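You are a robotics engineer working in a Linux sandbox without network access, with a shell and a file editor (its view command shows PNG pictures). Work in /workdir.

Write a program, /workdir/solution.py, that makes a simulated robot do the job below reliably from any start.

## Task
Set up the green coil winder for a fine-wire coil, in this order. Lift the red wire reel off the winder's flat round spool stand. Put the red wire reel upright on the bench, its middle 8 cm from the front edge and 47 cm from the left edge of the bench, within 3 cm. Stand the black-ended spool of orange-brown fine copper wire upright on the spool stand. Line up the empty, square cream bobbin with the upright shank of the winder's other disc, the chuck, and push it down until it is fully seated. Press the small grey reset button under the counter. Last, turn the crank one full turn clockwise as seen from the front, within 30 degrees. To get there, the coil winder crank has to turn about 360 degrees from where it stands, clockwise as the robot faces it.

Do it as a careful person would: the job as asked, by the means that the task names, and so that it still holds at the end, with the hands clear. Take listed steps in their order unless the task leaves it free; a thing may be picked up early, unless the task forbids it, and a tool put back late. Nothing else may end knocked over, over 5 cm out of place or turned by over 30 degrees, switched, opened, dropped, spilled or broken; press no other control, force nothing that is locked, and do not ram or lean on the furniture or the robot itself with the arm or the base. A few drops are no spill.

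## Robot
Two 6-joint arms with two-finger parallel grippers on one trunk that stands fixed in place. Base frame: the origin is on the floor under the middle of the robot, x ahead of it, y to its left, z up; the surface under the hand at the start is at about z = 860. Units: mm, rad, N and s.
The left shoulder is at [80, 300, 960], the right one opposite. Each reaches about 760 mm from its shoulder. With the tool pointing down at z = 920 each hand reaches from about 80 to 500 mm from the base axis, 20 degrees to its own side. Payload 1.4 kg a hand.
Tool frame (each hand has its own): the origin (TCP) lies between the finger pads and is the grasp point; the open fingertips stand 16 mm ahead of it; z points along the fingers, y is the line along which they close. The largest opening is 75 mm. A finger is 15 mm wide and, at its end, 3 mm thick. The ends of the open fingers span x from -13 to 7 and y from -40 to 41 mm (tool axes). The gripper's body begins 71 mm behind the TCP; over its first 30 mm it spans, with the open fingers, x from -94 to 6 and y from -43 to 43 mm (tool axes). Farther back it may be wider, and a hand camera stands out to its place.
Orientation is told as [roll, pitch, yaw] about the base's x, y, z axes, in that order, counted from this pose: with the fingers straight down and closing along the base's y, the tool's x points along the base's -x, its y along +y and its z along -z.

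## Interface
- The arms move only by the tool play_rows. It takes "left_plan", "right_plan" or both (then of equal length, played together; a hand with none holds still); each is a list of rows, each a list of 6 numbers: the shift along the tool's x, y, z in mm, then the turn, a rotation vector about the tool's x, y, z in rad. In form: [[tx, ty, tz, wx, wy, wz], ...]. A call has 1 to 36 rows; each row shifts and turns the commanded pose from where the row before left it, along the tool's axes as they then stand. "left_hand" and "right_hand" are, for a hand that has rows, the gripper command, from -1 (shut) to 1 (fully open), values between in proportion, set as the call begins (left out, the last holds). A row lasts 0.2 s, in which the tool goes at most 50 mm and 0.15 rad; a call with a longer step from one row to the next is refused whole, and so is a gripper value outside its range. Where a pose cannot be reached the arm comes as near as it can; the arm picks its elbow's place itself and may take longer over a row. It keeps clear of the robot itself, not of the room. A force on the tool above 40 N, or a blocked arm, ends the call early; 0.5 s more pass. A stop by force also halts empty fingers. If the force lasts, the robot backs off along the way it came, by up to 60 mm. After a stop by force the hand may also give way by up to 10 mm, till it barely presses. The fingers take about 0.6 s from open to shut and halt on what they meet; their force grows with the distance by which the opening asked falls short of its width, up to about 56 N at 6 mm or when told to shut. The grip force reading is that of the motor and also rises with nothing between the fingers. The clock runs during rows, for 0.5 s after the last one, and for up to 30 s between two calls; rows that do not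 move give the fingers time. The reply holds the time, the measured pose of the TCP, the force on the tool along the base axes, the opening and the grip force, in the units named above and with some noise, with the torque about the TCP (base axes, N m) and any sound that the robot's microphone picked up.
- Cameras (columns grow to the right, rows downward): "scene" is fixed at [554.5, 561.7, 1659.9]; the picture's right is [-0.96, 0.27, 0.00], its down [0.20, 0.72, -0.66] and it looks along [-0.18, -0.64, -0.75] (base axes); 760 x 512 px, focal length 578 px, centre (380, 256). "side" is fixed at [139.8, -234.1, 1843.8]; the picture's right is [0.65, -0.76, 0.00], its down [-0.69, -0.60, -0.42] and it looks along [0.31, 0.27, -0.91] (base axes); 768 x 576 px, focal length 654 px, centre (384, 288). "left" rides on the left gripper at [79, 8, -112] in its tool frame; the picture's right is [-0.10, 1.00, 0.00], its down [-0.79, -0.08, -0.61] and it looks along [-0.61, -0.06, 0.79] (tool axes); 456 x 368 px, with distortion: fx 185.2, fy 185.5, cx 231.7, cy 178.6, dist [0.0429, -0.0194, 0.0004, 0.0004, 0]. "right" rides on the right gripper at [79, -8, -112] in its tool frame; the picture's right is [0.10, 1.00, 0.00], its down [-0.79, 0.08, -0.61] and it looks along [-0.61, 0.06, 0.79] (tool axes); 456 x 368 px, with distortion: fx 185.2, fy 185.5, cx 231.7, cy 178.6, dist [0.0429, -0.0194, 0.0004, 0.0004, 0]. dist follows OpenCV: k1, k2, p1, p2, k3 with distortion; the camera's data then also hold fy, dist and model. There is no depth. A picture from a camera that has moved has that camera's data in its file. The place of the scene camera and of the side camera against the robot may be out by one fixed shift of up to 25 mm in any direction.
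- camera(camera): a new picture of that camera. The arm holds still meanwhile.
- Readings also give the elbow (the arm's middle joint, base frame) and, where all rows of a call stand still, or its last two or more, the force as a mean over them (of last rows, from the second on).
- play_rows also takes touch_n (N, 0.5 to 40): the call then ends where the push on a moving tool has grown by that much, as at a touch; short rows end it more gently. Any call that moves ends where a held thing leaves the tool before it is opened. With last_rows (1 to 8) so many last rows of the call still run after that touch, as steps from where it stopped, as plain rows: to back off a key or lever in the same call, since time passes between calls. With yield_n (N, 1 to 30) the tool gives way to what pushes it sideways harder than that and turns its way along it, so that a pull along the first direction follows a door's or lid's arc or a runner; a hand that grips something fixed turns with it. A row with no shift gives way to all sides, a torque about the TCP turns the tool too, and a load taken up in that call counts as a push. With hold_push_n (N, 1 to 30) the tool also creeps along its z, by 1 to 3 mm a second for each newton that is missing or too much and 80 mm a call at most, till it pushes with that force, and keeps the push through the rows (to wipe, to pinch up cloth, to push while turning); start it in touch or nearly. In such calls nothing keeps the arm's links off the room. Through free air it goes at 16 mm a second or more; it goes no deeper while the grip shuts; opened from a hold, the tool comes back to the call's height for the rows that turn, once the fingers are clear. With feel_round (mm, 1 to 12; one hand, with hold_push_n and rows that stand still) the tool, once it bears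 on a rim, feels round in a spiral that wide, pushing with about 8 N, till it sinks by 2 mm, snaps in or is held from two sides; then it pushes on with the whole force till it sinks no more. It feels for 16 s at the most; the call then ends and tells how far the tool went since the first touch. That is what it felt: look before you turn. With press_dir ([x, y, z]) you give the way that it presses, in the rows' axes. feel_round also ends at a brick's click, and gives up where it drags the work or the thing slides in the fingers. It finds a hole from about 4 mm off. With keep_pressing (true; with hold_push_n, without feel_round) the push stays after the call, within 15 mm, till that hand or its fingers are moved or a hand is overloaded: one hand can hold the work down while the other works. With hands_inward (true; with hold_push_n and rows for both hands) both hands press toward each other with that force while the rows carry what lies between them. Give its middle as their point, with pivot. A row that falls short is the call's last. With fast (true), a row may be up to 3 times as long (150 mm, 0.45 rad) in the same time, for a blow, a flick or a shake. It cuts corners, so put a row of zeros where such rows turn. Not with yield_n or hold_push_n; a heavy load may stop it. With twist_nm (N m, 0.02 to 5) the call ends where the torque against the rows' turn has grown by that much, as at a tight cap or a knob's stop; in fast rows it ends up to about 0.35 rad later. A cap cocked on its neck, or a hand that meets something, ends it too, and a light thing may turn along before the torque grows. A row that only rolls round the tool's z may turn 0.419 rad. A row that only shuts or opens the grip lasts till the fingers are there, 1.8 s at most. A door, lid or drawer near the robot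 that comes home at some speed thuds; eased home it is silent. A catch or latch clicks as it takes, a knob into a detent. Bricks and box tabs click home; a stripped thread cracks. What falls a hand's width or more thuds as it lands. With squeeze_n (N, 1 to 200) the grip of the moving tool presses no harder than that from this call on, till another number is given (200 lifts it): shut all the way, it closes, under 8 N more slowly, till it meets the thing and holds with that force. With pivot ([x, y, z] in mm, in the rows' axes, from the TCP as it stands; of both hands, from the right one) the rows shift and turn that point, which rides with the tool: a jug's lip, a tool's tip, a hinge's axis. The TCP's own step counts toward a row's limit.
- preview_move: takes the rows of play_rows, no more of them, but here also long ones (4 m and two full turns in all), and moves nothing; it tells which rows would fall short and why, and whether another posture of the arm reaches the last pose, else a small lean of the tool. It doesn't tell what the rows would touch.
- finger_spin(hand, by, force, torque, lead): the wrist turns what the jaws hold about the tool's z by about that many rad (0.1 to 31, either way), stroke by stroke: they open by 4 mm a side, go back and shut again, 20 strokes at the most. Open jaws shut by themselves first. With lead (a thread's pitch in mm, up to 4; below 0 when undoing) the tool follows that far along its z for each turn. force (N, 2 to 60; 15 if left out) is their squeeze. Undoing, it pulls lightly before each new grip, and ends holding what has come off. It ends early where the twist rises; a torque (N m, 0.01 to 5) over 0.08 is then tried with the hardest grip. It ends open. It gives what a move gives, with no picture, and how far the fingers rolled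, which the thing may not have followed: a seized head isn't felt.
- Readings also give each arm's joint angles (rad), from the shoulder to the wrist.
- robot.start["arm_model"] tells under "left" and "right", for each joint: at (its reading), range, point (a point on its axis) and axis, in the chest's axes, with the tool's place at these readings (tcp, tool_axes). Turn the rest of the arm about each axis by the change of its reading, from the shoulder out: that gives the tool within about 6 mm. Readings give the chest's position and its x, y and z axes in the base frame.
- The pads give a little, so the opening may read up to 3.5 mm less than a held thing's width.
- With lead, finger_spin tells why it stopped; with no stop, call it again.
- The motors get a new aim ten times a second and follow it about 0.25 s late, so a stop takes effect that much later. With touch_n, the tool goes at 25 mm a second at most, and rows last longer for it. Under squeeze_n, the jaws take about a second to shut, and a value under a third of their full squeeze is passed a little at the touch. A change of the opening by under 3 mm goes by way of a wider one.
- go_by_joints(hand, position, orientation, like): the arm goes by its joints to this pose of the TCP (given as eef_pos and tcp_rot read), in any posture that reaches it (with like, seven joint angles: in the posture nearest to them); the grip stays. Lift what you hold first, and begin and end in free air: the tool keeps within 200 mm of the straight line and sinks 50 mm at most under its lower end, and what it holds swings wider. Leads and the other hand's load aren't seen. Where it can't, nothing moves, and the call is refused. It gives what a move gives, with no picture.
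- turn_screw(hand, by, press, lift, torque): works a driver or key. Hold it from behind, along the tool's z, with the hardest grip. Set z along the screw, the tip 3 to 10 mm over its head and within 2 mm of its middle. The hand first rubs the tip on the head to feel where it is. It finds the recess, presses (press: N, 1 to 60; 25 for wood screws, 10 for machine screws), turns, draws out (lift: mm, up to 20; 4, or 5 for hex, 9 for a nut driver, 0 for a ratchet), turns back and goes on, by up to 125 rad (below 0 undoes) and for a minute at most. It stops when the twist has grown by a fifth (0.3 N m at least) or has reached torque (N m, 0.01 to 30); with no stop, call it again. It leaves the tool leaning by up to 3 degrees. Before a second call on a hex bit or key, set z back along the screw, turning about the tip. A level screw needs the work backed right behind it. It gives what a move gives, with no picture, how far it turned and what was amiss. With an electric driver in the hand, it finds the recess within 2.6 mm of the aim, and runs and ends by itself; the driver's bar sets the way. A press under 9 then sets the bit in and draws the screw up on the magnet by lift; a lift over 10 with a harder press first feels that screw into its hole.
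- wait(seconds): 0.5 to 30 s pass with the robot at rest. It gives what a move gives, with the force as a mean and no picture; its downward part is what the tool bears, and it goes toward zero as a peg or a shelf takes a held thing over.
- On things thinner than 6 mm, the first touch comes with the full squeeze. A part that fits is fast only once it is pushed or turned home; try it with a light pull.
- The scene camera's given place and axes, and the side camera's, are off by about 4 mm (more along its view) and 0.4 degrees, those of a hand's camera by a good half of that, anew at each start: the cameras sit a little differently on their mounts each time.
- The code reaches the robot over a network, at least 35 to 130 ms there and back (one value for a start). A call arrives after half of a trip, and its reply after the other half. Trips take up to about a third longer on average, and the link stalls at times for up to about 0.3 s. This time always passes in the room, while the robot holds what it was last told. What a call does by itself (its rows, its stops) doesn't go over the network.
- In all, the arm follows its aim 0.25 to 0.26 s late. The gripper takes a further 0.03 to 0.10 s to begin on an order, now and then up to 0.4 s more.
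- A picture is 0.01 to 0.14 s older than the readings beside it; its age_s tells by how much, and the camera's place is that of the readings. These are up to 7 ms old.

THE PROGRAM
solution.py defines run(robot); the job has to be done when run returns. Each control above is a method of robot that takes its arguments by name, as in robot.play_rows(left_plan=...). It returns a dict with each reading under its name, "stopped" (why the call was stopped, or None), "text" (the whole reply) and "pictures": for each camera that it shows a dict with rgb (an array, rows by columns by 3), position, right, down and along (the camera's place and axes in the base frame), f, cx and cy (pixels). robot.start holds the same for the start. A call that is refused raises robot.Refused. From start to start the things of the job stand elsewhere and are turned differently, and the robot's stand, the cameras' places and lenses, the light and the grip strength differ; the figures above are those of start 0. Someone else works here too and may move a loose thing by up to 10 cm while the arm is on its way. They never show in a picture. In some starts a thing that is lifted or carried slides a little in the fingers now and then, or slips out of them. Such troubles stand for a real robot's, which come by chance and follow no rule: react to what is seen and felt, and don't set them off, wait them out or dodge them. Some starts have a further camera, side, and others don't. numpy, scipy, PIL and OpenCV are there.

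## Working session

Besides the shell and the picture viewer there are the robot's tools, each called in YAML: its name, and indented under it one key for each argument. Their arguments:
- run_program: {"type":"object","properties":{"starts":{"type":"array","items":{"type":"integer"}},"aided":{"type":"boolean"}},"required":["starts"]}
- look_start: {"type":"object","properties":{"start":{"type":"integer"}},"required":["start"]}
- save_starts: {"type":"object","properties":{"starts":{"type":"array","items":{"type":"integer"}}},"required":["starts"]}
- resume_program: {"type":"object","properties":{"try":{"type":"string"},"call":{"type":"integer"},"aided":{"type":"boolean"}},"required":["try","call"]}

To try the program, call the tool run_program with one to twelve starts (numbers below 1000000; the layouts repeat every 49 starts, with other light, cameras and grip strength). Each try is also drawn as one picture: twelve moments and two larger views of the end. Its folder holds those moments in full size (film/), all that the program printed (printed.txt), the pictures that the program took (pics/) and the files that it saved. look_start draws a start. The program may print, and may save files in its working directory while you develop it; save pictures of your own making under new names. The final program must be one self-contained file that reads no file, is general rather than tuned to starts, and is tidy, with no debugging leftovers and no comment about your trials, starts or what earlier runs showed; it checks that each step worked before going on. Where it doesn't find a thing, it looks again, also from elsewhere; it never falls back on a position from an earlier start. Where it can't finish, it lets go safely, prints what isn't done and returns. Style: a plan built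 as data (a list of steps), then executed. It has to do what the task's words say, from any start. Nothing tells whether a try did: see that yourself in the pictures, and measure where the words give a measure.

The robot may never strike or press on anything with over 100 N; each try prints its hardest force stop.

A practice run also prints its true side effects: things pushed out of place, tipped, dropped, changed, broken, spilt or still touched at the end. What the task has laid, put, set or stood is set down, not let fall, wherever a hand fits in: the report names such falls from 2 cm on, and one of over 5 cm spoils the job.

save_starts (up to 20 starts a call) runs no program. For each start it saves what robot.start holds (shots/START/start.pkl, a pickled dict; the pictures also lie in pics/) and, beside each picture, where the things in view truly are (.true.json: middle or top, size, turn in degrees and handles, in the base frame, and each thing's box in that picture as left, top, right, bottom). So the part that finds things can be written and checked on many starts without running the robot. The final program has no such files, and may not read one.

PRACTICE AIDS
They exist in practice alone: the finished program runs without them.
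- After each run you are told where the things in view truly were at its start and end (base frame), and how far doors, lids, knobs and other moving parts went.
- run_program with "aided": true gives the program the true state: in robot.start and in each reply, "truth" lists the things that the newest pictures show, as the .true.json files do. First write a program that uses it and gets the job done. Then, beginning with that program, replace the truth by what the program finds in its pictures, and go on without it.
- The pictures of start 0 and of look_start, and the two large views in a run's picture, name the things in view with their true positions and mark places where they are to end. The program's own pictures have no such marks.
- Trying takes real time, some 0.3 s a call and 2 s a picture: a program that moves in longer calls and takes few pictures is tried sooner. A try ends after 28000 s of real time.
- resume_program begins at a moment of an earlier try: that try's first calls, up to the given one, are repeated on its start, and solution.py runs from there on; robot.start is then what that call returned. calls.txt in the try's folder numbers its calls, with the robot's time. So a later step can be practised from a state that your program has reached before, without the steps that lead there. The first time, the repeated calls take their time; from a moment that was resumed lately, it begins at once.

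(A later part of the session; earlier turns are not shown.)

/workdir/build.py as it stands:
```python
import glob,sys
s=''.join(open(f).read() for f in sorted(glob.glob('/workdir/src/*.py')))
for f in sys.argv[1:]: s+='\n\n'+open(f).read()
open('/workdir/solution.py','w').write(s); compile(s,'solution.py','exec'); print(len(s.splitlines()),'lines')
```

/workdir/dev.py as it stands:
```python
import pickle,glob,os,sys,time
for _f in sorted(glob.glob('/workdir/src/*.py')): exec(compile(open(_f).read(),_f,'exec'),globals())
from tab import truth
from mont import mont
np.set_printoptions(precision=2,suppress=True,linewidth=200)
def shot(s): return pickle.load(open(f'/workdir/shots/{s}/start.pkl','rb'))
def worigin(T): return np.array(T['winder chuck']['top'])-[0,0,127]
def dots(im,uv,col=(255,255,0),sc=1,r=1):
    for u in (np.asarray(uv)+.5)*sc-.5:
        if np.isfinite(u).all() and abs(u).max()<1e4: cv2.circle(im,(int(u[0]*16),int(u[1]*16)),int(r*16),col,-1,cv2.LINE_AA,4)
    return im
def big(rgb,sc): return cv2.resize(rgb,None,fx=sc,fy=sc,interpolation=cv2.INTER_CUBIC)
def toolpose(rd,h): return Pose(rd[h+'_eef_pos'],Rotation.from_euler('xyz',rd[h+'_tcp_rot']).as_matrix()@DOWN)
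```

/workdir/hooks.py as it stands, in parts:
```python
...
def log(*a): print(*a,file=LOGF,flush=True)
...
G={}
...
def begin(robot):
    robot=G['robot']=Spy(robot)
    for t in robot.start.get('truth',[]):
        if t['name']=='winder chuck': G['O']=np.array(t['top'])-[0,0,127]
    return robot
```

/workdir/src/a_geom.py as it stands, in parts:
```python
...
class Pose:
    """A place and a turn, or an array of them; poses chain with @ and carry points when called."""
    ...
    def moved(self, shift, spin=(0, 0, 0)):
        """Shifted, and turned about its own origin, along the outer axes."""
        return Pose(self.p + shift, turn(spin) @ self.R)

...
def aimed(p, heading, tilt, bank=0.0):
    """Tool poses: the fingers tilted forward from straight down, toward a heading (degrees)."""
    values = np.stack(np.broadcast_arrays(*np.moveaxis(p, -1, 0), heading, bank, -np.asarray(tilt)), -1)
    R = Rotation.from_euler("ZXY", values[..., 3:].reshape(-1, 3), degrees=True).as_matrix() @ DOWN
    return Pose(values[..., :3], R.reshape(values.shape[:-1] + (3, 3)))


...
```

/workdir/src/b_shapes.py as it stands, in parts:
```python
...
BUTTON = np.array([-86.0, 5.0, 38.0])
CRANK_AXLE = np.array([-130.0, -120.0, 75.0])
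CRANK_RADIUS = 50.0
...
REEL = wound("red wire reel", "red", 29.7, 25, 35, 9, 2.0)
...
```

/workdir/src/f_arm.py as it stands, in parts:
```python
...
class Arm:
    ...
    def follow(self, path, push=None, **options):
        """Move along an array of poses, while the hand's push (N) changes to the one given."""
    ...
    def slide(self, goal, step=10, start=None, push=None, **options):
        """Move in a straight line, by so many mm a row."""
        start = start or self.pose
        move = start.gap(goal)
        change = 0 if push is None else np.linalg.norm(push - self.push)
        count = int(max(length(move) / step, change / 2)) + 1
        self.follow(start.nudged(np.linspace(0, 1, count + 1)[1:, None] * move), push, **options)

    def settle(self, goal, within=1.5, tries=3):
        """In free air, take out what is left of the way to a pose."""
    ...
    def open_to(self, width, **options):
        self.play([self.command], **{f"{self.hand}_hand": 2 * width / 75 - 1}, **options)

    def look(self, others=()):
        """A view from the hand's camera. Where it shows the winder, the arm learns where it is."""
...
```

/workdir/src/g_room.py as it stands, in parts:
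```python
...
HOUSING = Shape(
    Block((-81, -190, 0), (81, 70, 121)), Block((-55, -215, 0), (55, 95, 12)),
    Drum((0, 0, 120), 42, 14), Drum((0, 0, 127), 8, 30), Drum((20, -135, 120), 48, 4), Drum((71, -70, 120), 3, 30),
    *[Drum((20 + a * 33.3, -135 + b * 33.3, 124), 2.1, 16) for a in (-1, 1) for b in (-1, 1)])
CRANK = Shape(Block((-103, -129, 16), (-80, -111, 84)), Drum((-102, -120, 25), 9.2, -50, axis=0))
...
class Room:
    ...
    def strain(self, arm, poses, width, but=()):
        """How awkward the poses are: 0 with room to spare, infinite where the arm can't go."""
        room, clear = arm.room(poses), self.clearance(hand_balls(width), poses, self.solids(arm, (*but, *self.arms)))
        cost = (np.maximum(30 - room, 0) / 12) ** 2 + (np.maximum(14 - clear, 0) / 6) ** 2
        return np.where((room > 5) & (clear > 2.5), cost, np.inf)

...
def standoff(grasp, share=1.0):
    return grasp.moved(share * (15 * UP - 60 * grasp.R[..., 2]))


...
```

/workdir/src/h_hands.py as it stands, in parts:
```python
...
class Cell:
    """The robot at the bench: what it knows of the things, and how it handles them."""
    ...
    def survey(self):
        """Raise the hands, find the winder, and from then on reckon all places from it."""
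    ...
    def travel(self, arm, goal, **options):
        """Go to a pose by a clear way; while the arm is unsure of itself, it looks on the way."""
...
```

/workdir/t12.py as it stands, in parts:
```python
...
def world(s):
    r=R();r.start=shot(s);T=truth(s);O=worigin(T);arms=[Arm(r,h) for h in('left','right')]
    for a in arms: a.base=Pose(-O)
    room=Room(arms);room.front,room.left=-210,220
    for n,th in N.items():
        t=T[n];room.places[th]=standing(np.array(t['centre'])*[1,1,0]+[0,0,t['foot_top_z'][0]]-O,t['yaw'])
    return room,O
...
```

View /workdir/start0/pics/000_scene.png

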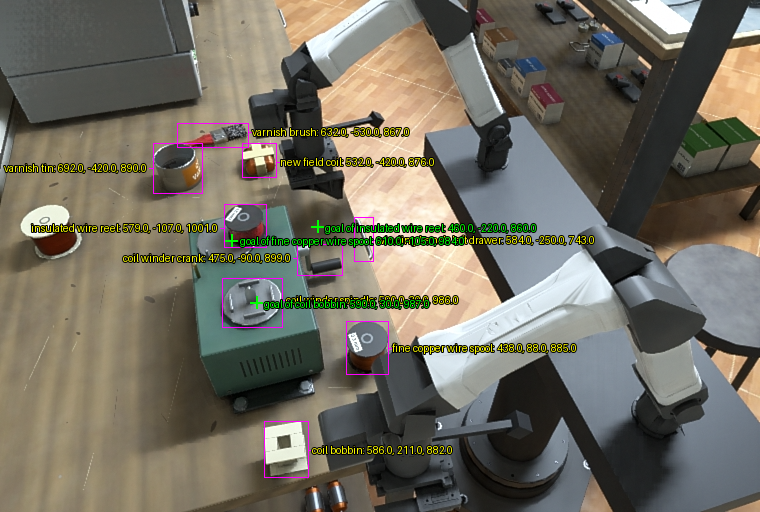

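```bash
cd /workdir && ls runs runs/009_start0 && cat pm.py mont.py tab.py t12.py && cat shots/0/pics/000_scene.true.json | head -c 3500
```

```text
runs:
004_start0
005_start0
005_start1
005_start19
005_start5
006_start0
007_start1
007_start5
008_start0
009_start0

runs/009_start0:
K.pkl
calls.txt
film
film.png
log.txt
pics
printed.txt
solution.py
views.pkl
import sys
from mont import mont
from PIL import Image
d=sys.argv[1];cols=int(sys.argv[2]);w=int(sys.argv[3])
import glob
fs=sorted(f for f in glob.glob(f'runs/{d}/pics/*.png') if not f.split('/')[-1].startswith('000'))
ims=[];lab=[]
for k in sys.argv[4:]:
    f=fs[int(k)-1];im=Image.open(f).convert('RGB')
    if 'left' in f or 'right' in f: im=im.rotate(180)
    ims.append(im);lab.append(f'#{k} '+f.split('/')[-1])
mont(ims,cols,w,lab).save('v/a.png')
import sys,pickle,numpy as np
from PIL import Image,ImageDraw
def mont(ims,cols,w,labels=None):
    ims=[Image.fromarray(i) if isinstance(i,np.ndarray) else i for i in ims]
    h=max(int(i.height*w/i.width) for i in ims)
    rows=(len(ims)+cols-1)//cols
    M=Image.new('RGB',(cols*w,rows*h))
    for k,i in enumerate(ims):
        j=i.resize((w,int(i.height*w/i.width)),Image.LANCZOS)
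        if labels: ImageDraw.Draw(j).text((3,3),str(labels[k]),fill=(255,255,0))
        M.paste(j,((k%cols)*w,(k//cols)*h))
    return M
if __name__=='__main__':
    cam=sys.argv[1]; ss=[int(a) for a in sys.argv[3:]]
    mont([pickle.load(open(f'shots/{s}/start.pkl','rb'))['pictures'][cam]['rgb'] for s in ss],3,660,ss).save(sys.argv[2])
import json,pickle,glob,os,sys
import numpy as np
def truth(s):
    T={}
    for f in glob.glob(f'shots/{s}/pics/*.true.json'):
        for t in json.load(open(f))['things']:
            T.setdefault(t['name'],t)
    return T
if __name__=='__main__':
  for s in sorted(int(x) for x in os.listdir('shots')):
    T=truth(s); st=pickle.load(open(f'shots/{s}/start.pkl','rb'))
    g=lambda n,k:(T[n].get(k) if n in T else None)
    print(s,list(st['pictures']),'reel',g('insulated wire reel','centre'),g('insulated wire reel','size'),'spool',g('fine copper wire spool','centre'),g('fine copper wire spool','size'),'bob',g('coil bobbin','centre'),g('coil bobbin','yaw'),g('coil bobbin','size'))
    print('    stand',g('winder spool stand','top'),g('winder spool stand','size'),'chuck',g('winder chuck','top'),g('winder chuck','yaw'),'btn',g('coil winder reset button','handles'),g('coil winder reset button','axis'),'crank',g('coil winder crank','pivot'),g('coil winder crank','handles'),g('coil winder crank','now'),'spin',g('coil winder spindle','now'))
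    print('    L',st['left_eef_pos'],'R',st['right_eef_pos'],'chest',st['chest position'],'drawer',g('winding bench left drawer','handles'),g('winding bench left drawer','axis'), 'scene',st['pictures']['scene']['position'], 'side',st['pictures'].get('side',{}).get('position'))
    print('    others',[(n,t.get('centre')) for n,t in T.items() if n not in('insulated wire reel','fine copper wire spool','coil bobbin','winder spool stand','winder chuck','coil winder reset button','coil winder crank','coil winder spindle','winding bench left drawer')])
from dev import *
N={'insulated wire reel':REEL,'fine copper wire spool':SPOOL,'coil bobbin':BOBBIN}
class R: pass
def world(s):
    r=R();r.start=shot(s);T=truth(s);O=worigin(T);arms=[Arm(r,h) for h in('left','right')]
    for a in arms: a.base=Pose(-O)
    room=Room(arms);room.front,room.left=-210,220
    for n,th in N.items():
        t=T[n];room.places[th]=standing(np.array(t['centre'])*[1,1,0]+[0,0,t['foot_top_z'][0]]-O,t['yaw'])
    return room,O
if __name__=='__main__':
  for s in range(int(sys.argv[1]),49,2):
    room,O=world(s);line=f'{s:2d} {O[:2].astype(int)}';t0=time.time()
    for th,goal in((REEL,Spot(Pose((-130,-250,0)))),(SPOOL,Spot(Pose(STAND))),(BOBBIN,Spot(Pose(CHUCK),38))):
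        line+=' |'
        if th is not BOBBIN: room.places[th]=goal.pose;continue
        for k in range(3):
            try: l=choose_leg(room,th,goal)
            except Trouble as e: line+=' FAIL';room.places[th]=goal.pose;break
            line+=f' {l.arm.hand[0]}{l.hold.tilt:.0f}/{l.take:.0f}/{l.leave:.0f}:{l.cost:.0f}'+(f' s{l.hold.short:.0f}h{l.hold.high:.0f}k{(l.take-room.places[th].yaw+45)%90-45:.0f}' if th.square else '');room.places[th]=l.goal.pose
            if l.goal is goal: break
            line+=f' @{l.goal.pose.p[:2].astype(int)}'
    print(line,f'{time.time()-t0:.0f}s',flush=True)
{"time_s": 0.0, "things": [{"name": "insulated wire reel", "centre": [579.0, -107.0, 1001.0], "size": [60.0, 60.0, 35.0], "yaw": 52.0, "tilt": 0, "foot_top_z": [984.0, 1019.0], "box": [224, 204, 266, 247]}, {"name": "fine copper wire spool", "centre": [438.0, 88.0, 885.0], "size": [64.0, 64.0, 50.0], "yaw": 95.0, "tilt": 0, "foot_top_z": [860.0, 910.0], "box": [346, 321, 388, 374]}, {"name": "winder spool stand", "top": [610.0, -105.0, 984.0], "size": [84.0, 84.0], "yaw": -90.0}, {"name": "coil bobbin", "centre": [586.0, 211.0, 882.0], "size": [50.0, 50.0, 45.0], "yaw": -95.0, "tilt": 0, "foot_top_z": [860.0, 905.0], "box": [264, 421, 308, 477]}, {"name": "winder chuck", "top": [590.0, 30.0, 987.0], "size": [54.0, 54.0], "yaw": -90.0}, {"name": "coil winder reset button", "centre": [507.0, 35.0, 898.0], "handles": [[504.0, 35.0, 898.0]], "moves": "slides", "axis": [1.0, 0.0, 0.0], "now": -0.0, "shut_open": [0.0, 3.0]}, {"name": "coil winder crank", "centre": [475.0, -90.0, 899.0], "handles": [[460.0, -90.0, 885.0]], "moves": "turns", "axis": [1.0, 0.0, 0.0], "pivot": [510.0, -90.0, 935.0], "now": -0.0, "shut_open": [0.0, 360.0], "box": [297, 244, 342, 275]}, {"name": "new field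 coil", "centre": [532.0, -420.0, 876.0], "size": [74.0, 64.0, 33.0], "yaw": -90.0, "tilt": 0, "foot_top_z": [860.0, 893.0], "box": [242, 143, 276, 177]}, {"name": "winding bench left drawer", "centre": [584.0, -250.0, 743.0], "handles": [[354.0, -250.0, 760.0]], "moves": "slides", "axis": [-1.0, 0.0, 0.0], "now": 0.0, "shut_open": [0.0, 386.0], "box": [354, 217, 373, 261]}, {"name": "varnish tin", "centre": [692.0, -420.0, 890.0], "size": [80.0, 80.0, 60.0], "yaw": -90.0, "tilt": 0, "foot_top_z": [860.0, 920.0], "box": [153, 143, 202, 193]}, {"name": "varnish brush", "centre": [632.0, -530.0, 867.0], "size": [176.0, 41.0, 13.0], "yaw": -170.0, "tilt": 0, "foot_top_z": [860.0, 873.0], "handles": [[683.0, -521.0, 866.0]], "box": [177, 123, 248, 147]}, {"name": "coil winder spindle", "centre": [590.0, 30.0, 986.0], "moves": "turns", "axis": [0.0, 0.0, 1.0], "pivot": [590.0, 30.0, 860.0], "now": 0.0, "shut_open": [0.0, 360.0], "box": [222, 278, 282, 327]}]}
```

```bash
cd /workdir && cat > t13.py <<'E'
from t12 import *
def circle(a): 
    a=np.radians(a);return CRANK_AXLE+CRANK_RADIUS*np.stack([0*a,np.sin(a),-np.cos(a)],-1)
seen=set()
for s in range(49):
    room,O=world(s)
    key=tuple((O[:2]/15).round())
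    if key in seen: continue
    seen.add(key)
    room.places={REEL:Pose((-130,-250,0))}
    line=f'{s} {O[:2]}'
    for arm in room.arms:
        for what in 'bc':
            res=[]
            for tilt in range(30,91,10):
                best=(np.inf,0)
                for h in (np.arange(-40,41,10) if what=='b' else (-15,0,15)):
                    if what=='b':
                        P=aimed(BUTTON+np.outer([-14,-40,-70],[1,0,0]),h,tilt);c=room.strain(arm,P,0,[HOUSING]).max()
                    else:
                        P=aimed(circle(np.arange(0,360,30)),h,tilt);c=room.strain(arm,P,30,[CRANK]).max()
                    best=min(best,(c+(h/25)**2,h))
                res.append(f'{best[0]:4.1f}/{best[1]:3.0f}' if np.isfinite(best[0]) else '    -   ')
            if any('/' in r for r in res): line+=f'\n   {arm.hand[0]} {what} '+' '.join(res)
    print(line)
E
python t13.py
```

```text
0 [590.  30.]
   l b  0.0/  0  0.0/  0  0.0/  0  0.0/  0  0.0/  0     -        -   
   l c     -        -     0.7/-15  0.1/  0  0.3/  0     -        -   
   r b  0.2/ 10  0.0/  0  0.0/  0  0.0/  0  0.0/  0     -        -   
   r c  0.7/  0  0.5/  0  0.3/  0  0.1/  0  0.3/  0     -        -   
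1 [590.  80.]
   l b  0.0/  0  0.0/  0  0.0/  0  0.0/  0  0.0/  0     -        -   
   l c     -     0.9/-15  0.3/  0  0.1/  0  0.3/  0     -        -   
   r b  4.1/ 30  0.2/ 10  0.0/  0  0.0/  0  0.0/  0     -        -   
   r c  0.7/  0  0.5/  0  0.3/  0  0.1/  0  0.3/  0     -        -   
3 [740. 430.]
   l b     -     0.0/  0  0.0/  0  0.0/  0  0.0/  0     -        -   
   l c     -     0.5/  0  0.3/  0  0.1/  0  0.3/  0     -        -   
5 [590. 130.]
   l b  0.0/  0  0.0/  0  0.0/  0  0.0/  0  0.0/  0     -        -   
   l c  0.8/  0  0.5/  0  0.3/  0  0.1/  0  0.3/  0     -        -   
   r b     -     2.6/ 30  0.2/ 10  0.0/  0  0.0/  0     -        -   
   r c  2.1/ 15  0.5/  0  0.3/  0  0.1/  0  0.3/  0     -        -   
10 [590. 180.]
   l b  0.0/  0  0.0/  0  0.0/  0  0.0/  0  0.0/  0     -        -   
   l c  0.7/  0  0.5/  0  0.3/  0  0.1/  0  0.3/  0     -        -   
   r b     -        -     2.3/ 30  0.5/ 10  0.1/  0     -        -   
   r c     -     0.9/ 15  0.3/  0  0.1/  0  0.3/  0     -        -   
11 [590. -20.]
   l b  0.0/  0  0.0/  0  0.0/  0  0.0/  0  0.0/  0     -        -   
   l c     -        -        -     0.5/-15  0.3/  0     -        -   
   r b  0.0/  0  0.0/  0  0.0/  0  0.0/  0  0.0/  0     -        -   
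   r c  0.7/  0  0.5/  0  0.3/  0  0.1/  0  0.3/  0     -        -   
19 [540.  30.]
   l b  0.0/  0  0.0/  0  0.0/  0  0.0/  0  0.0/  0     -        -   
   l c     -     0.9/-15  0.3/  0  0.1/  0  0.3/  0     -        -   
   r b  0.0/  0  0.0/  0  0.0/  0  0.0/  0  0.0/  0     -        -   
   r c  0.7/  0  0.5/  0  0.3/  0  0.1/  0  0.3/  0     -        -   
```

```bash
cd /workdir && cat > e6.py <<'E'
def moving():
    G['robot'].camera(camera='scene')
    return ' '.join(f"{t['name'][12:]}={t['now']}" for t in G['robot'].truth or [] if 'now' in t and 'coil' in t['name'])
def circle(a): 
    a=np.radians(a);return CRANK_AXLE+CRANK_RADIUS*np.stack([0*a,np.sin(a),-np.cos(a)],-1)
def run(robot):
    c=Cell(begin(robot))
    try:
        c.survey()
        arm=c.arms[0]
        arm.open_to(0)
        at=lambda d:aimed(BUTTON+[-14-d,0,4],0,58)
        c.travel(arm,at(60))
        arm.look()
        arm.slide(at(15));arm.look();arm.settle(at(15),2);arm.look()
        arm.slide(at(0),4);arm.look()
        for f in (2,4,6,8,10):
            arm.slide(at(-3),start=at(-3),push=np.array([f,0,0.]));arm.look();log(f,moving())
        arm.slide(at(0),start=at(0),push=np.zeros(3));arm.slide(at(60));arm.look();log(moving())
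        arm=c.arms[1]
        arm.open_to(50)
        g=lambda a:aimed(circle(np.asarray(a,float)),0,60)
        c.travel(arm,standoff(g(0)));arm.look();arm.slide(standoff(g(0),.5));arm.look();arm.slide(g(0),6);arm.look();arm.settle(g(0),2)
        arm.open_to(0,squeeze_n=15);arm.look();log(moving())
        for a in range(0,360,45):
            arm.follow(g(np.arange(a+9,a+46,9)));arm.look();log(a+45,moving())
        arm.open_to(50);arm.slide(standoff(arm.pose));arm.look();log(moving())
    except Trouble as e: log('TROUBLE',e);print(e)
E
python build.py hooks.py e6.py
```

```text
1195 lines
```

run_program:
  starts: [0]
  aided: true

```text
start 0: the program ran to its end; ended at 101 s after 61 calls; force stops 0; side effects: none; picture: runs/010_start0/film.png
truly, at the start (base frame, mm): insulated wire reel middle [579.0, -107.0, 1001.0], turned 52.0 degrees; fine copper wire spool middle [438.0, 88.0, 885.0], turned 95.0 degrees; winder spool stand top [610.0, -105.0, 984.0], turned -90.0 degrees; coil bobbin middle [586.0, 211.0, 882.0], turned -95.0 degrees; winder chuck top [590.0, 30.0, 987.0], turned -90.0 degrees; coil winder reset button middle [507.0, 35.0, 898.0], slid to -0.0 (shut 0.0, open 3.0); coil winder crank middle [475.0, -90.0, 899.0], turned to -0.0 degrees (shut 0.0, open 360.0); new field coil middle [532.0, -420.0, 876.0], turned -90.0 degrees; winding bench left drawer middle [584.0, -250.0, 743.0], slid to 0.0 (shut 0.0, open 386.0); varnish tin middle [692.0, -420.0, 890.0], turned -90.0 degrees; varnish brush middle [632.0, -530.0, 867.0], turned -170.0 degrees; coil winder spindle middle [590.0, 30.0, 986.0], turned to 0.0 degrees (shut 0.0, open 360.0)
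truly, at the end (base frame, mm): insulated wire reel middle [579.0, -107.0, 1001.0], turned 52.0 degrees; fine copper wire spool middle [438.0, 88.0, 885.0], turned 94.0 degrees; winder spool stand top [610.0, -105.0, 984.0], turned -90.0 degrees; coil bobbin middle [586.0, 211.0, 882.0], turned -95.0 degrees; winder chuck top [590.0, 30.0, 987.0], turned -99.0 degrees; coil winder reset button middle [507.0, 35.0, 898.0], slid to -0.0 (shut 0.0, open 3.0); coil winder crank middle [475.0, -64.0, 960.0], turned to 133.9 degrees (shut 0.0, open 360.0); coil winder spindle middle [590.0, 30.0, 986.0], turned to 1071.3 degrees (shut 0.0, open 360.0); winding bench left drawer middle [584.0, -250.0, 743.0], slid to 0.0 (shut 0.0, open 386.0); new field coil middle [532.0, -420.0, 876.0], turned -90.0 degrees; varnish tin middle [692.0, -420.0, 890.0], turned -90.0 degrees
truly, parts that move: coil winder reset button slides from 0 (shut) to 3 (open) mm: -0 at the start, -0 to 3 on the way, -0 at the end; coil winder crank turns from 0 (shut) to 360 (open) degrees: -0 at the start, -0.2 to 133.9 on the way, 133.9 at the end; winding bench left drawer slides from 0 (shut) to 386 (open) mm: 0 at the start, 0 to 0 on the way, 0 at the end; coil winder spindle turns from 0 (shut) to 360 (open) degrees: 0 at the start, -1.3 to 1071.4 on the way, 1071.3 at the end
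the right arm was stopped: stopped in row 5 (right hand): the held thing left the tool; the commanded pose is now the measured one
```

```bash
cd /workdir && cut -c1-210 runs/010_start0/log.txt | grep -v find; python - <<'E'
import glob
fs=sorted(f for f in glob.glob('runs/010_start0/pics/*.png') if not f.split('/')[-1].startswith('000'))
print([(i+1,f.split('_')[-1][:-4]) for i,f in enumerate(fs)])
E
```

```text
  l go 6 to [398.5 303.1 986.4   0.    0.4   0.5] miss [ 0.1 -0.5 -1.4] [ 0.   0.1 -0.1] t2.1 F[-2.8  0.7 -1.1] w74.8 g0.1 
  l go 8 to [ 270.2  340.1 1060.   -30.    45.    -0. ] miss [-2.5  0.  -1.9] [-0.1  0.1 -0.3] t4.5 F[0.5 2.3 2.2] w74.8 g0.0 
  r go 6 to [ 397.7 -302.7  984.9   -0.     0.3   -0.4] miss [-1.1  0.  -1.2] [0.  0.5 0. ] t6.6 F[-4.   0.  -2.1] w75.2 g0.1 
  r go 8 to [ 270.2 -339.9 1060.    30.    45.    -0. ] miss [-0.2 -1.   0. ] [-0.5  0.2 -0.2] t9.0 F[1.4 0.2 0.4] w75.2 g0.0 
  l look#3 aligned True fix [-4.5 -5.2 -2.2] [ 1.4  1.1 -1.4] doubt 9.5
  r look#4 aligned True fix [-2.3 -4.6  4.5] [-1.1 -0.5  0.4] doubt 8.6
  l open_to 0 t31.7 F[ 0.  -0.6  0.5] w0.0 g38.7
  l go 13 to [-238.7   88.2  120.2  -24.2   51.3    0.2] miss [-0.3  1.6 -1.8] [ 0.2  0.4 -0.3] t36.8 F[-0.8  1.8  1.4] w0.0 g37.6 
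  l look#5 aligned True fix [5.4 6.2 3.3] [2.6 0.2 0.1] doubt 3.6
  l go 12 to [-160.    5.   42.   -0.   58.    0.] miss [ 0.   0.4 -1.5] [ 0.1 -0.1 -0.1] t42.3 F[0.3 0.3 1.6] w0.0 g38.2 
  l look#6 aligned True fix [ 0.4 -1.3  0.5] [ 0.4 -0.1  0.2] doubt 2.0
  l go 5 to [-115.    5.   42.    0.   58.    0.] miss [ 0.1 -0.  -1.4] [-0.2 -0.2 -0.1] t44.7 F[-3.5  3.3  0.1] w0.0 g39.1 
  l look#7 aligned True fix [-0.9 -2.2  1. ] [-0.  -0.1  0.3] doubt 1.6
  l go 1 to [-115.    5.   42.    0.   58.    0.] miss [ 0.4 -0.3 -1.2] [0.  0.1 0.1] t46.5 F[-1.8  0.7 -1.6] w0.0 g38.4 
  l look#8 aligned True fix [-1.6 -0.1  0. ] [ 0.1 -0.1 -0.1] doubt 1.4
  l go 5 to [-100.    5.   42.    0.   58.    0.] miss [-2.6  0.   0.5] [ 0.9  0.6 -0.3] t49.0 F[-6.6  4.4  0.5] w0.0 g38.9 
  l look#9 aligned True fix [-1.2 -0.2  0.8] [-0.  -0.1 -0.1] doubt 1.2
  l go 2 to [-97.   5.  42.  -0.  58.   0.] miss [-5.7  0.2  1.4] [ 1.1  1.  -0.4] t50.9 F[-8.6  2.7  2. ] w0.0 g38.5 
  l look#10 aligned True fix [-0.2 -0.1  0.2] [-0.1 -0.1  0.2] doubt 1.2
2 reset button=3.0 crank=-0.0 spindle=0.0
  l go 2 to [-97.   5.  42.  -0.  58.   0.] miss [-5.4  0.3  1.3] [ 1.   0.9 -0.3] t53.0 F[-5.7 -0.8  3.2] w0.0 g38.4 
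  l look#12 aligned True fix [-0.4 -0.3  0.2] [-0.  -0.1  0.1] doubt 1.1
4 reset button=3.0 crank=-0.0 spindle=0.0
  l go 2 to [-97.   5.  42.  -0.  58.   0.] miss [-4.9  0.5  1.1] [ 1.   0.9 -0.3] t55.1 F[-10.    0.9   3.2] w0.0 g38.3 
  l look#14 aligned True fix [-0.7 -0.2  0.5] [-0.  -0.1  0.1] doubt 1.1
6 reset button=3.0 crank=-0.0 spindle=0.0
  l go 2 to [-97.   5.  42.  -0.  58.   0.] miss [-4.9  0.7  1.3] [ 1.1  0.9 -0.3] t57.1 F[-11.8   0.7   3.2] w0.0 g38.2 
  l look#16 aligned True fix [-0.6 -0.3  0.5] [-0.  -0.1  0. ] doubt 1.1
8 reset button=3.0 crank=-0.0 spindle=0.0
  l go 2 to [-97.   5.  42.  -0.  58.   0.] miss [-4.9  0.6  1.8] [ 1.2  1.1 -0.4] t59.1 F[-14.    1.3   3.2] w0.0 g38.2 
  l look#18 aligned True fix [-0.6 -0.3  0.3] [-0.  0.  0.] doubt 1.1
10 reset button=3.0 crank=-0.0 spindle=0.0
  l go 6 to [-100.    5.   42.   -0.   58.    0.] miss [-5.3 -1.2 -3.2] [ 0.5  1.2 -0.7] t62.0 F[-0.8 -1.1  2.2] w0.0 g38.6 
  l go 6 to [-160.    5.   42.   -0.   58.    0.] miss [ 0.1  0.6 -2.8] [ 0.4  0.8 -0.5] t64.0 F[ 3.7 -2.2 -0.5] w0.0 g38.2 
  l look#20 aligned True fix [ 0.4  2.6 -0.7] [0.1 0.1 0.4] doubt 1.4
reset button=-0.0 crank=-0.0 spindle=0.0
  r open_to 50 t65.8 F[1.4 0.2 0.9] w49.8 g0.0
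  l go 29 to [-319.1  312.9  190.1  -30.7   45.     0. ] miss [1.1 1.  2.7] [ 0.3 -0.1 -0.2] t74.0 F[1.5 0.7 2.2] w0.0 g38.5 
  r go 10 to [-233.1 -206.5  112.9   10.1   54.7   -0.5] miss [ 0.4 -0.  -2.5] [-0.   0.4 -0.1] t78.3 F[ 0.5 -2.   0.8] w49.8 g0.1 
  r look#22 aligned True fix [ 1.4 -2.6 -0.4] [-0.7  0.1 -0.1] doubt 3.2
  r go 6 to [-182. -120.   70.   -0.   60.    0.] miss [ 0.1 -1.  -1.1] [0.  0.3 0.1] t82.4 F[-3.  -4.3 -0.9] w49.8 g0.0 
  r look#23 aligned True fix [-2.4  0.9  2.3] [ 0.  -0.3 -0.1] doubt 2.0
  r go 4 to [-156.  -120.    47.5   -0.    60.     0. ] miss [-0.8 -1.9 -1.1] [-0.2  0.3  0.1] t84.7 F[-2.  -2.4  0.6] w49.8 g0.0 
  r look#24 aligned True fix [-0.9  1.9 -0.9] [ 0.  -0.1  0.1] doubt 1.6
  r go 6 to [-130. -120.   25.    0.   60.   -0.] miss [-0.6 -1.1 -0.1] [-0.1  0.3  0.1] t87.3 F[-3.3 -1.6  2. ] w49.8 g0.1 
  r look#25 aligned True fix [-0.3  0.1 -0.1] [-0.1  0.1  0.1] doubt 1.4
  r open_to 0 t90.8 F[-1.8 -0.9  0.5] w19.5 g13.4
  r look#26 aligned True fix [-0.5 -0.1 -0.3] [-0.   0.   0.1] doubt 1.2
reset button=-0.0 crank=-0.2 spindle=-1.3
  r go 5 to [-130.   -84.6   39.6   -0.    60.     0. ] miss [  0.7 -29.6 -12.9] [-4.4  1.9 -3.1] t93.4 F[ -1.  -10.8   0. ] w20.2 g18.0 
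  r look#28 aligned True fix [ 1.4 -3.8 -0.8] [-0.3  0.1 -0.4] doubt 1.2
45 reset button=-0.0 crank=-0.0 spindle=-0.3
  r go 5 to [-130.  -70.   75.   -0.   60.    0.] miss [ -0.2  -6.9 -13.5] [-1.1  1.5 -0.9] t96.4 F[ 3.5  0.9 -5.9] w19.2 g17.1 
  r look#30 aligned True fix [-0.3  1.4 -0.8] [-0.1  0.   0.3] doubt 1.0
90 reset button=-0.0 crank=60.7 spindle=485.4
  r go 5 to [-130.   -84.6  110.4   -0.    60.     0. ] miss [ 1.   8.9 -3.6] [2.1 0.4 1.1] t99.0 F[ 1.   1.1 -4.5] w18.7 g10.6 
  r look#32 aligned True fix [-1.5  2.5  0.1] [0.2 0.2 0.4] doubt 1.0
135 reset button=-0.0 crank=107.8 spindle=862.5
TROUBLE the right arm was stopped: stopped in row 5 (right hand): the held thing left the tool; the commanded pose is now the measured one
[(1, 'scene'), (2, 'side'), (3, 'left'), (4, 'right'), (5, 'left'), (6, 'left'), (7, 'left'), (8, 'left'), (9, 'left'), (10, 'left'), (11, 'scene'), (12, 'left'), (13, 'scene'), (14, 'left'), (15, 'scene'), (16, 'left'), (17, 'scene'), (18, 'left'), (19, 'scene'), (20, 'left'), (21, 'scene'), (22, 'right'), (23, 'right'), (24, 'right'), (25, 'right'), (26, 'right'), (27, 'scene'), (28, 'right'), (29, 'scene'), (30, 'right'), (31, 'scene'), (32, 'right'), (33, 'scene')]
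```

```bash
cd /workdir && python pm.py 010_start0 3 520 6 8 10 20 23 25 26 28 30 32
```

```text
(no output)
```

View /workdir/v/a.png

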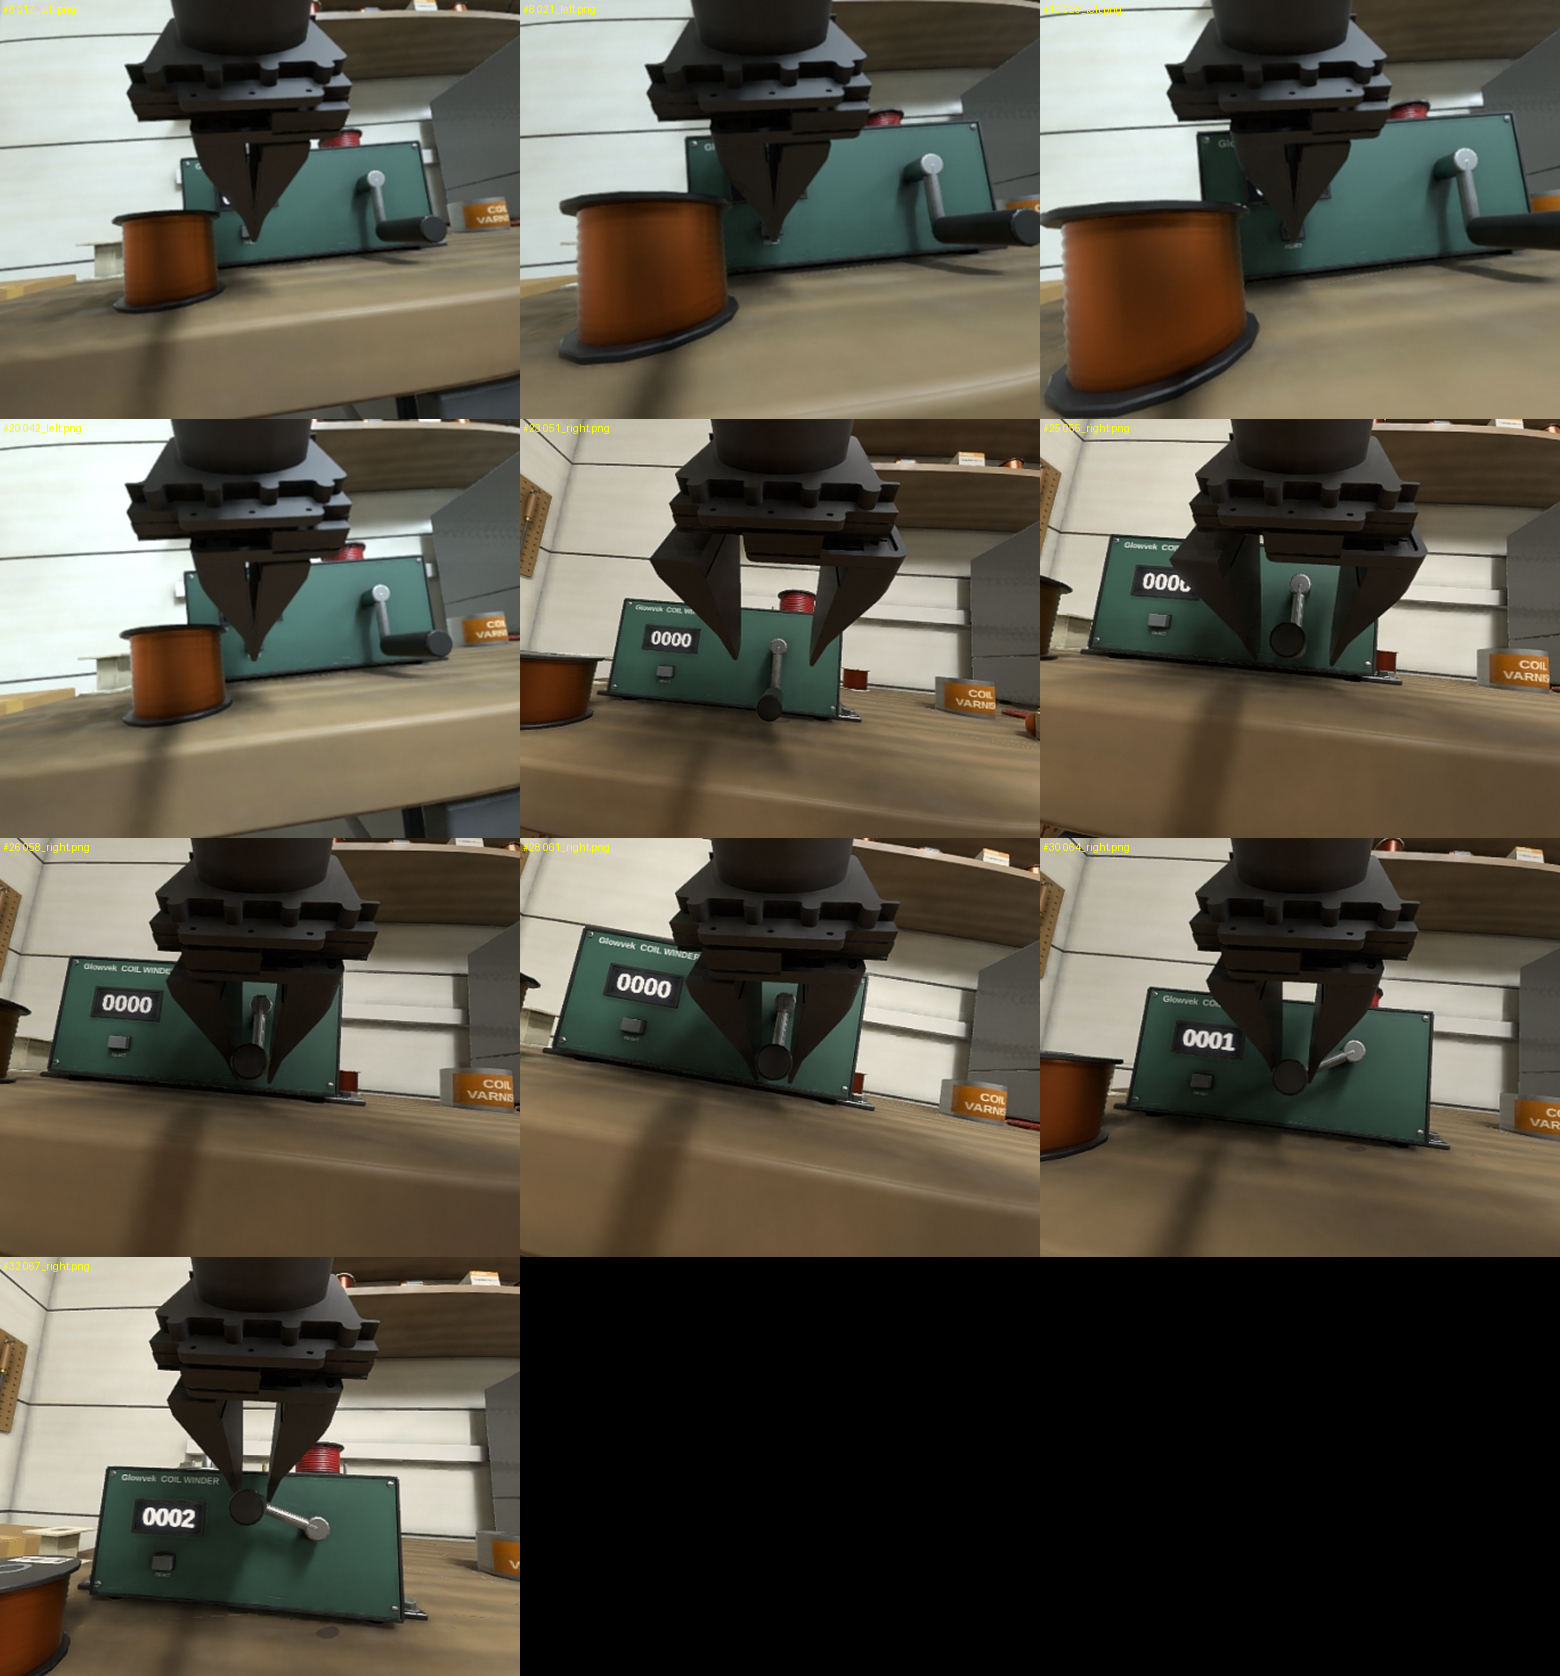

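```bash
cd /workdir
cat > t13.py <<'E'
from t12 import *
def circle(a): 
    a=np.radians(a);return CRANK_AXLE+CRANK_RADIUS*np.stack([0*a,np.sin(a),-np.cos(a)],-1)
seen=set()
for s in range(49):
    room,O=world(s)
    key=tuple((O[:2]/15).round())
    if key in seen: continue
    seen.add(key)
    room.places={REEL:Pose((-130,-250,0))}
    print(s,O[:2])
    for arm in room.arms:
        for tilt in (55,65,72):
            out=[]
            for a in range(0,360,45):
                b=np.arange(-70,71,5);c=room.strain(arm,aimed(circle(a+0*b),0,tilt,b),32,[CRANK]);ok=b[c<2]
                out.append(f'{ok.min():3d}..{ok.max():3d}' if len(ok) else '    -   ')
            if any('..' in o for o in out): print('  ',arm.hand[0],tilt,' '.join(out))
E
python t13.py
```

```text
0 [590.  30.]
   l 55 -20.. 20 -70.. 40 -70.. 45 -70.. 30 -70.. 15 -70..  5 -70..  5 -70.. 10
   l 65 -25.. 25 -70.. 70 -70.. 70 -70.. 70 -70.. 40 -70.. 20 -70.. 20 -70.. 30
   l 72 -30.. 30 -70.. 70 -70.. 70 -70.. 70 -70.. 70 -70.. 70 -70.. 45 -70.. 70
   r 55 -20.. 20 -70.. 70 -70.. 70 -70.. 70 -70.. 70 -70.. 70 -70.. 70 -70.. 55
   r 65 -25.. 25 -70.. 70 -70.. 70 -70.. 70 -70.. 70 -70.. 70 -70.. 70 -70.. 65
   r 72 -30.. 30 -70.. 65 -70.. 70 -70.. 70 -70.. 70 -70.. 70 -70.. 70 -70.. 60
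1 [590.  80.]
   l 55 -20.. 20 -70.. 70 -70.. 70 -70.. 65 -70.. 35 -70.. 20 -70.. 20 -70.. 30
   l 65 -25.. 25 -70.. 70 -70.. 70 -70.. 70 -70.. 70 -70.. 70 -70.. 50 -70.. 65
   l 72 -30.. 30 -70.. 70 -70.. 70 -70.. 70 -70.. 70 -70.. 70 -70.. 70 -70.. 70
   r 55 -20.. 20 -70.. 70 -65.. 70 -70.. 70 -70.. 70 -70.. 70 -70.. 70 -70.. 55
   r 65 -25.. 25 -70.. 70 -70.. 70 -70.. 70 -70.. 70 -70.. 70 -70.. 70 -70.. 65
   r 72 -30.. 30 -70.. 70 -70.. 70 -70.. 70 -70.. 70 -70.. 70 -70.. 70 -70.. 65
3 [740. 430.]
   l 55 -20.. 20 -70.. 70 -70.. 70 -70.. 70 -70.. 70 -70.. 70 -70.. 70 -70.. 55
   l 65 -25.. 25 -70.. 70 -70.. 70 -70.. 70 -70.. 70 -70.. 70 -70.. 70 -70.. 65
   l 72 -30.. 30 -70.. 70 -70.. 70 -70.. 70 -70.. 70 -70.. 70 -70.. 70 -70.. 70
5 [590. 130.]
   l 55 -20.. 20 -70.. 70 -70.. 70 -70.. 70 -70.. 70 -70.. 45 -70.. 45 -70.. 55
   l 65 -25.. 25 -70.. 70 -70.. 70 -70.. 70 -70.. 70 -70.. 70 -70.. 70 -70.. 65
   l 72 -30.. 30 -65.. 70 -70.. 70 -70.. 70 -70.. 70 -70.. 70 -70.. 70 -70.. 70
   r 55 -20.. 20 -45.. 70 -35.. 70 -35.. 70 -55.. 70 -70.. 70 -70.. 70 -70.. 55
   r 65 -25.. 25 -70.. 70 -70.. 70 -70.. 70 -70.. 70 -70.. 70 -70.. 70 -70.. 65
   r 72 -30.. 30 -70.. 70 -70.. 70 -70.. 70 -70.. 70 -70.. 70 -70.. 70 -70.. 65
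10 [590. 180.]
   l 55 -20.. 20 -70.. 70 -70.. 70 -70.. 70 -70.. 70 -70.. 70 -70.. 70 -70.. 55
   l 65 -25.. 25 -70.. 70 -70.. 70 -70.. 70 -70.. 70 -70.. 70 -70.. 70 -70.. 65
   l 72 -30.. 30 -60.. 70 -70.. 70 -70.. 70 -70.. 70 -70.. 70 -70.. 70 -65.. 70
   r 55 -20.. 20 -25.. 70 -15.. 70 -15.. 70 -25.. 70 -45.. 70 -65.. 70 -60.. 55
   r 65 -25.. 25 -50.. 70 -35.. 70 -40.. 70 -70.. 70 -70.. 70 -70.. 70 -70.. 65
   r 72 -30.. 30 -70.. 70 -70.. 70 -70.. 70 -70.. 70 -70.. 70 -70.. 70 -70.. 70
11 [590. -20.]
   l 55 -20..  5 -70.. 20 -70.. 20 -70.. 10 -70.. -5 -70..-15 -70..-15 -70.. -5
   l 65 -25.. 20 -70.. 45 -70.. 50 -70.. 30 -70.. 10 -70..  0 -70.. -5 -70..  5
   l 72 -30.. 30 -70.. 70 -70.. 70 -70.. 70 -70.. 30 -70.. 10 -70.. 10 -70.. 20
   r 55 -20.. 20 -70.. 70 -70.. 70 -70.. 70 -70.. 70 -70.. 70 -70.. 70 -70.. 55
   r 65 -25.. 25 -70.. 70 -70.. 70 -70.. 70 -70.. 70 -70.. 70 -70.. 70 -70.. 65
   r 72 -30.. 30 -70.. 60 -70.. 70 -70.. 70 -70.. 70 -70.. 70 -70.. 70 -70.. 60
19 [540.  30.]
   l 55 -20.. 20 -70.. 45 -70.. 50 -70.. 35 -70.. 20 -70.. 10 -70.. 10 -70.. 20
   l 65 -25.. 25 -70.. 65 -70.. 70 -70.. 65 -70.. 45 -70.. 25 -70.. 25 -70.. 35
   l 72 -30.. 30 -70.. 65 -70.. 70 -70.. 70 -70.. 70 -70.. 65 -70.. 50 -70.. 65
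   r 55 -20.. 20 -70.. 70 -70.. 70 -70.. 70 -70.. 70 -70.. 70 -70.. 70 -70.. 55
   r 65 -25.. 25 -70.. 65 -70.. 70 -70.. 70 -70.. 70 -70.. 70 -70.. 70 -70.. 60
   r 72 -30.. 30 -70.. 60 -70.. 70 -70.. 70 -70.. 70 -70.. 70 -70.. 65 -70.. 55
```

```bash
cd /workdir && cat > e6.py <<'E'
def moving():
    G['robot'].camera(camera='scene')
    return ' '.join(f"{t['name'][12:]}={t['now']}" for t in G['robot'].truth or [] if 'now' in t and 'crank' in t['name'])
def circle(a): 
    a=np.radians(a);return CRANK_AXLE+CRANK_RADIUS*np.stack([0*a,np.sin(a),-np.cos(a)],-1)
def run(robot):
    c=Cell(begin(robot))
    try:
        c.survey()
        arm=c.arms[1]
        arm.open_to(45)
        def g(a,b):
            P=aimed(circle(np.asarray(a,float)),0,65,b);return P.moved(P.R[...,2]*4)
        c.travel(arm,standoff(g(0,0)));arm.look();arm.slide(standoff(g(0,0),.5));arm.look();arm.slide(g(0,0),6);arm.look()
        for a0,a1 in ((0,45),(45,135),(135,225),(225,315),(315,360)):
            mid=round((a0+a1)/180)*90
            arm.open_to(0,squeeze_n=40)
            a=np.linspace(a0,a1,(a1-a0)//5+1)[1:]
            arm.follow(g(a,a-mid));arm.look();log(a1,moving())
            arm.open_to(40)
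            if a1<360:
                b=np.linspace(45,-45,13);arm.follow(g(a1+0*b,b));arm.look()
        arm.slide(standoff(arm.pose));arm.look();log(moving())
    except Trouble as e: log('TROUBLE',e);print(e)
E
python build.py hooks.py e6.py
```

```text
1191 lines
```

run_program:
  starts: [0]
  aided: true

```text
start 0: the program ran to its end; ended at 108 s after 53 calls; force stops 0; side effects: spool was dragged, not carried; picture: runs/011_start0/film.png
truly, at the start (base frame, mm): insulated wire reel middle [579.0, -107.0, 1001.0], turned 52.0 degrees; fine copper wire spool middle [438.0, 88.0, 885.0], turned 95.0 degrees; winder spool stand top [610.0, -105.0, 984.0], turned -90.0 degrees; coil bobbin middle [586.0, 211.0, 882.0], turned -95.0 degrees; winder chuck top [590.0, 30.0, 987.0], turned -90.0 degrees; coil winder reset button middle [507.0, 35.0, 898.0], slid to -0.0 (shut 0.0, open 3.0); coil winder crank middle [475.0, -90.0, 899.0], turned to -0.0 degrees (shut 0.0, open 360.0); new field coil middle [532.0, -420.0, 876.0], turned -90.0 degrees; winding bench left drawer middle [584.0, -250.0, 743.0], slid to 0.0 (shut 0.0, open 386.0); varnish tin middle [692.0, -420.0, 890.0], turned -90.0 degrees; varnish brush middle [632.0, -530.0, 867.0], turned -170.0 degrees; coil winder spindle middle [590.0, 30.0, 986.0], turned to 0.0 degrees (shut 0.0, open 360.0)
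truly, at the end (base frame, mm): insulated wire reel middle [609.0, -111.0, 1001.0], turned 49.0 degrees; winding bench top [710.0, -750.0, 860.0], turned -90.0 degrees; fine copper wire spool middle [438.0, 88.0, 885.0], turned 95.0 degrees; winder spool stand top [610.0, -105.0, 984.0], turned -90.0 degrees; coil bobbin middle [586.0, 211.0, 882.0], turned -95.0 degrees; winder chuck top [590.0, 30.0, 987.0], turned -95.0 degrees; coil winder reset button middle [507.0, 35.0, 898.0], slid to -0.0 (shut 0.0, open 3.0); coil winder crank middle [475.0, -90.0, 899.0], turned to 359.3 degrees (shut 0.0, open 360.0); coil winder spindle middle [590.0, 30.0, 986.0], turned to 2874.7 degrees (shut 0.0, open 360.0); winding bench left drawer middle [584.0, -250.0, 743.0], slid to 0.0 (shut 0.0, open 386.0); new field coil middle [532.0, -420.0, 876.0], turned -90.0 degrees; varnish tin middle [692.0, -420.0, 890.0], turned -90.0 degrees
truly, parts that move: coil winder reset button slides from 0 (shut) to 3 (open) mm: -0 at the start, -0 to -0 on the way, -0 at the end; coil winder crank turns from 0 (shut) to 360 (open) degrees: -0 at the start, -0 to 359.3 on the way, 359.3 at the end; winding bench left drawer slides from 0 (shut) to 386 (open) mm: 0 at the start, 0 to 0 on the way, 0 at the end; coil winder spindle turns from 0 (shut) to 360 (open) degrees: 0 at the start, 0 to 2874.7 on the way, 2874.7 at the end
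```

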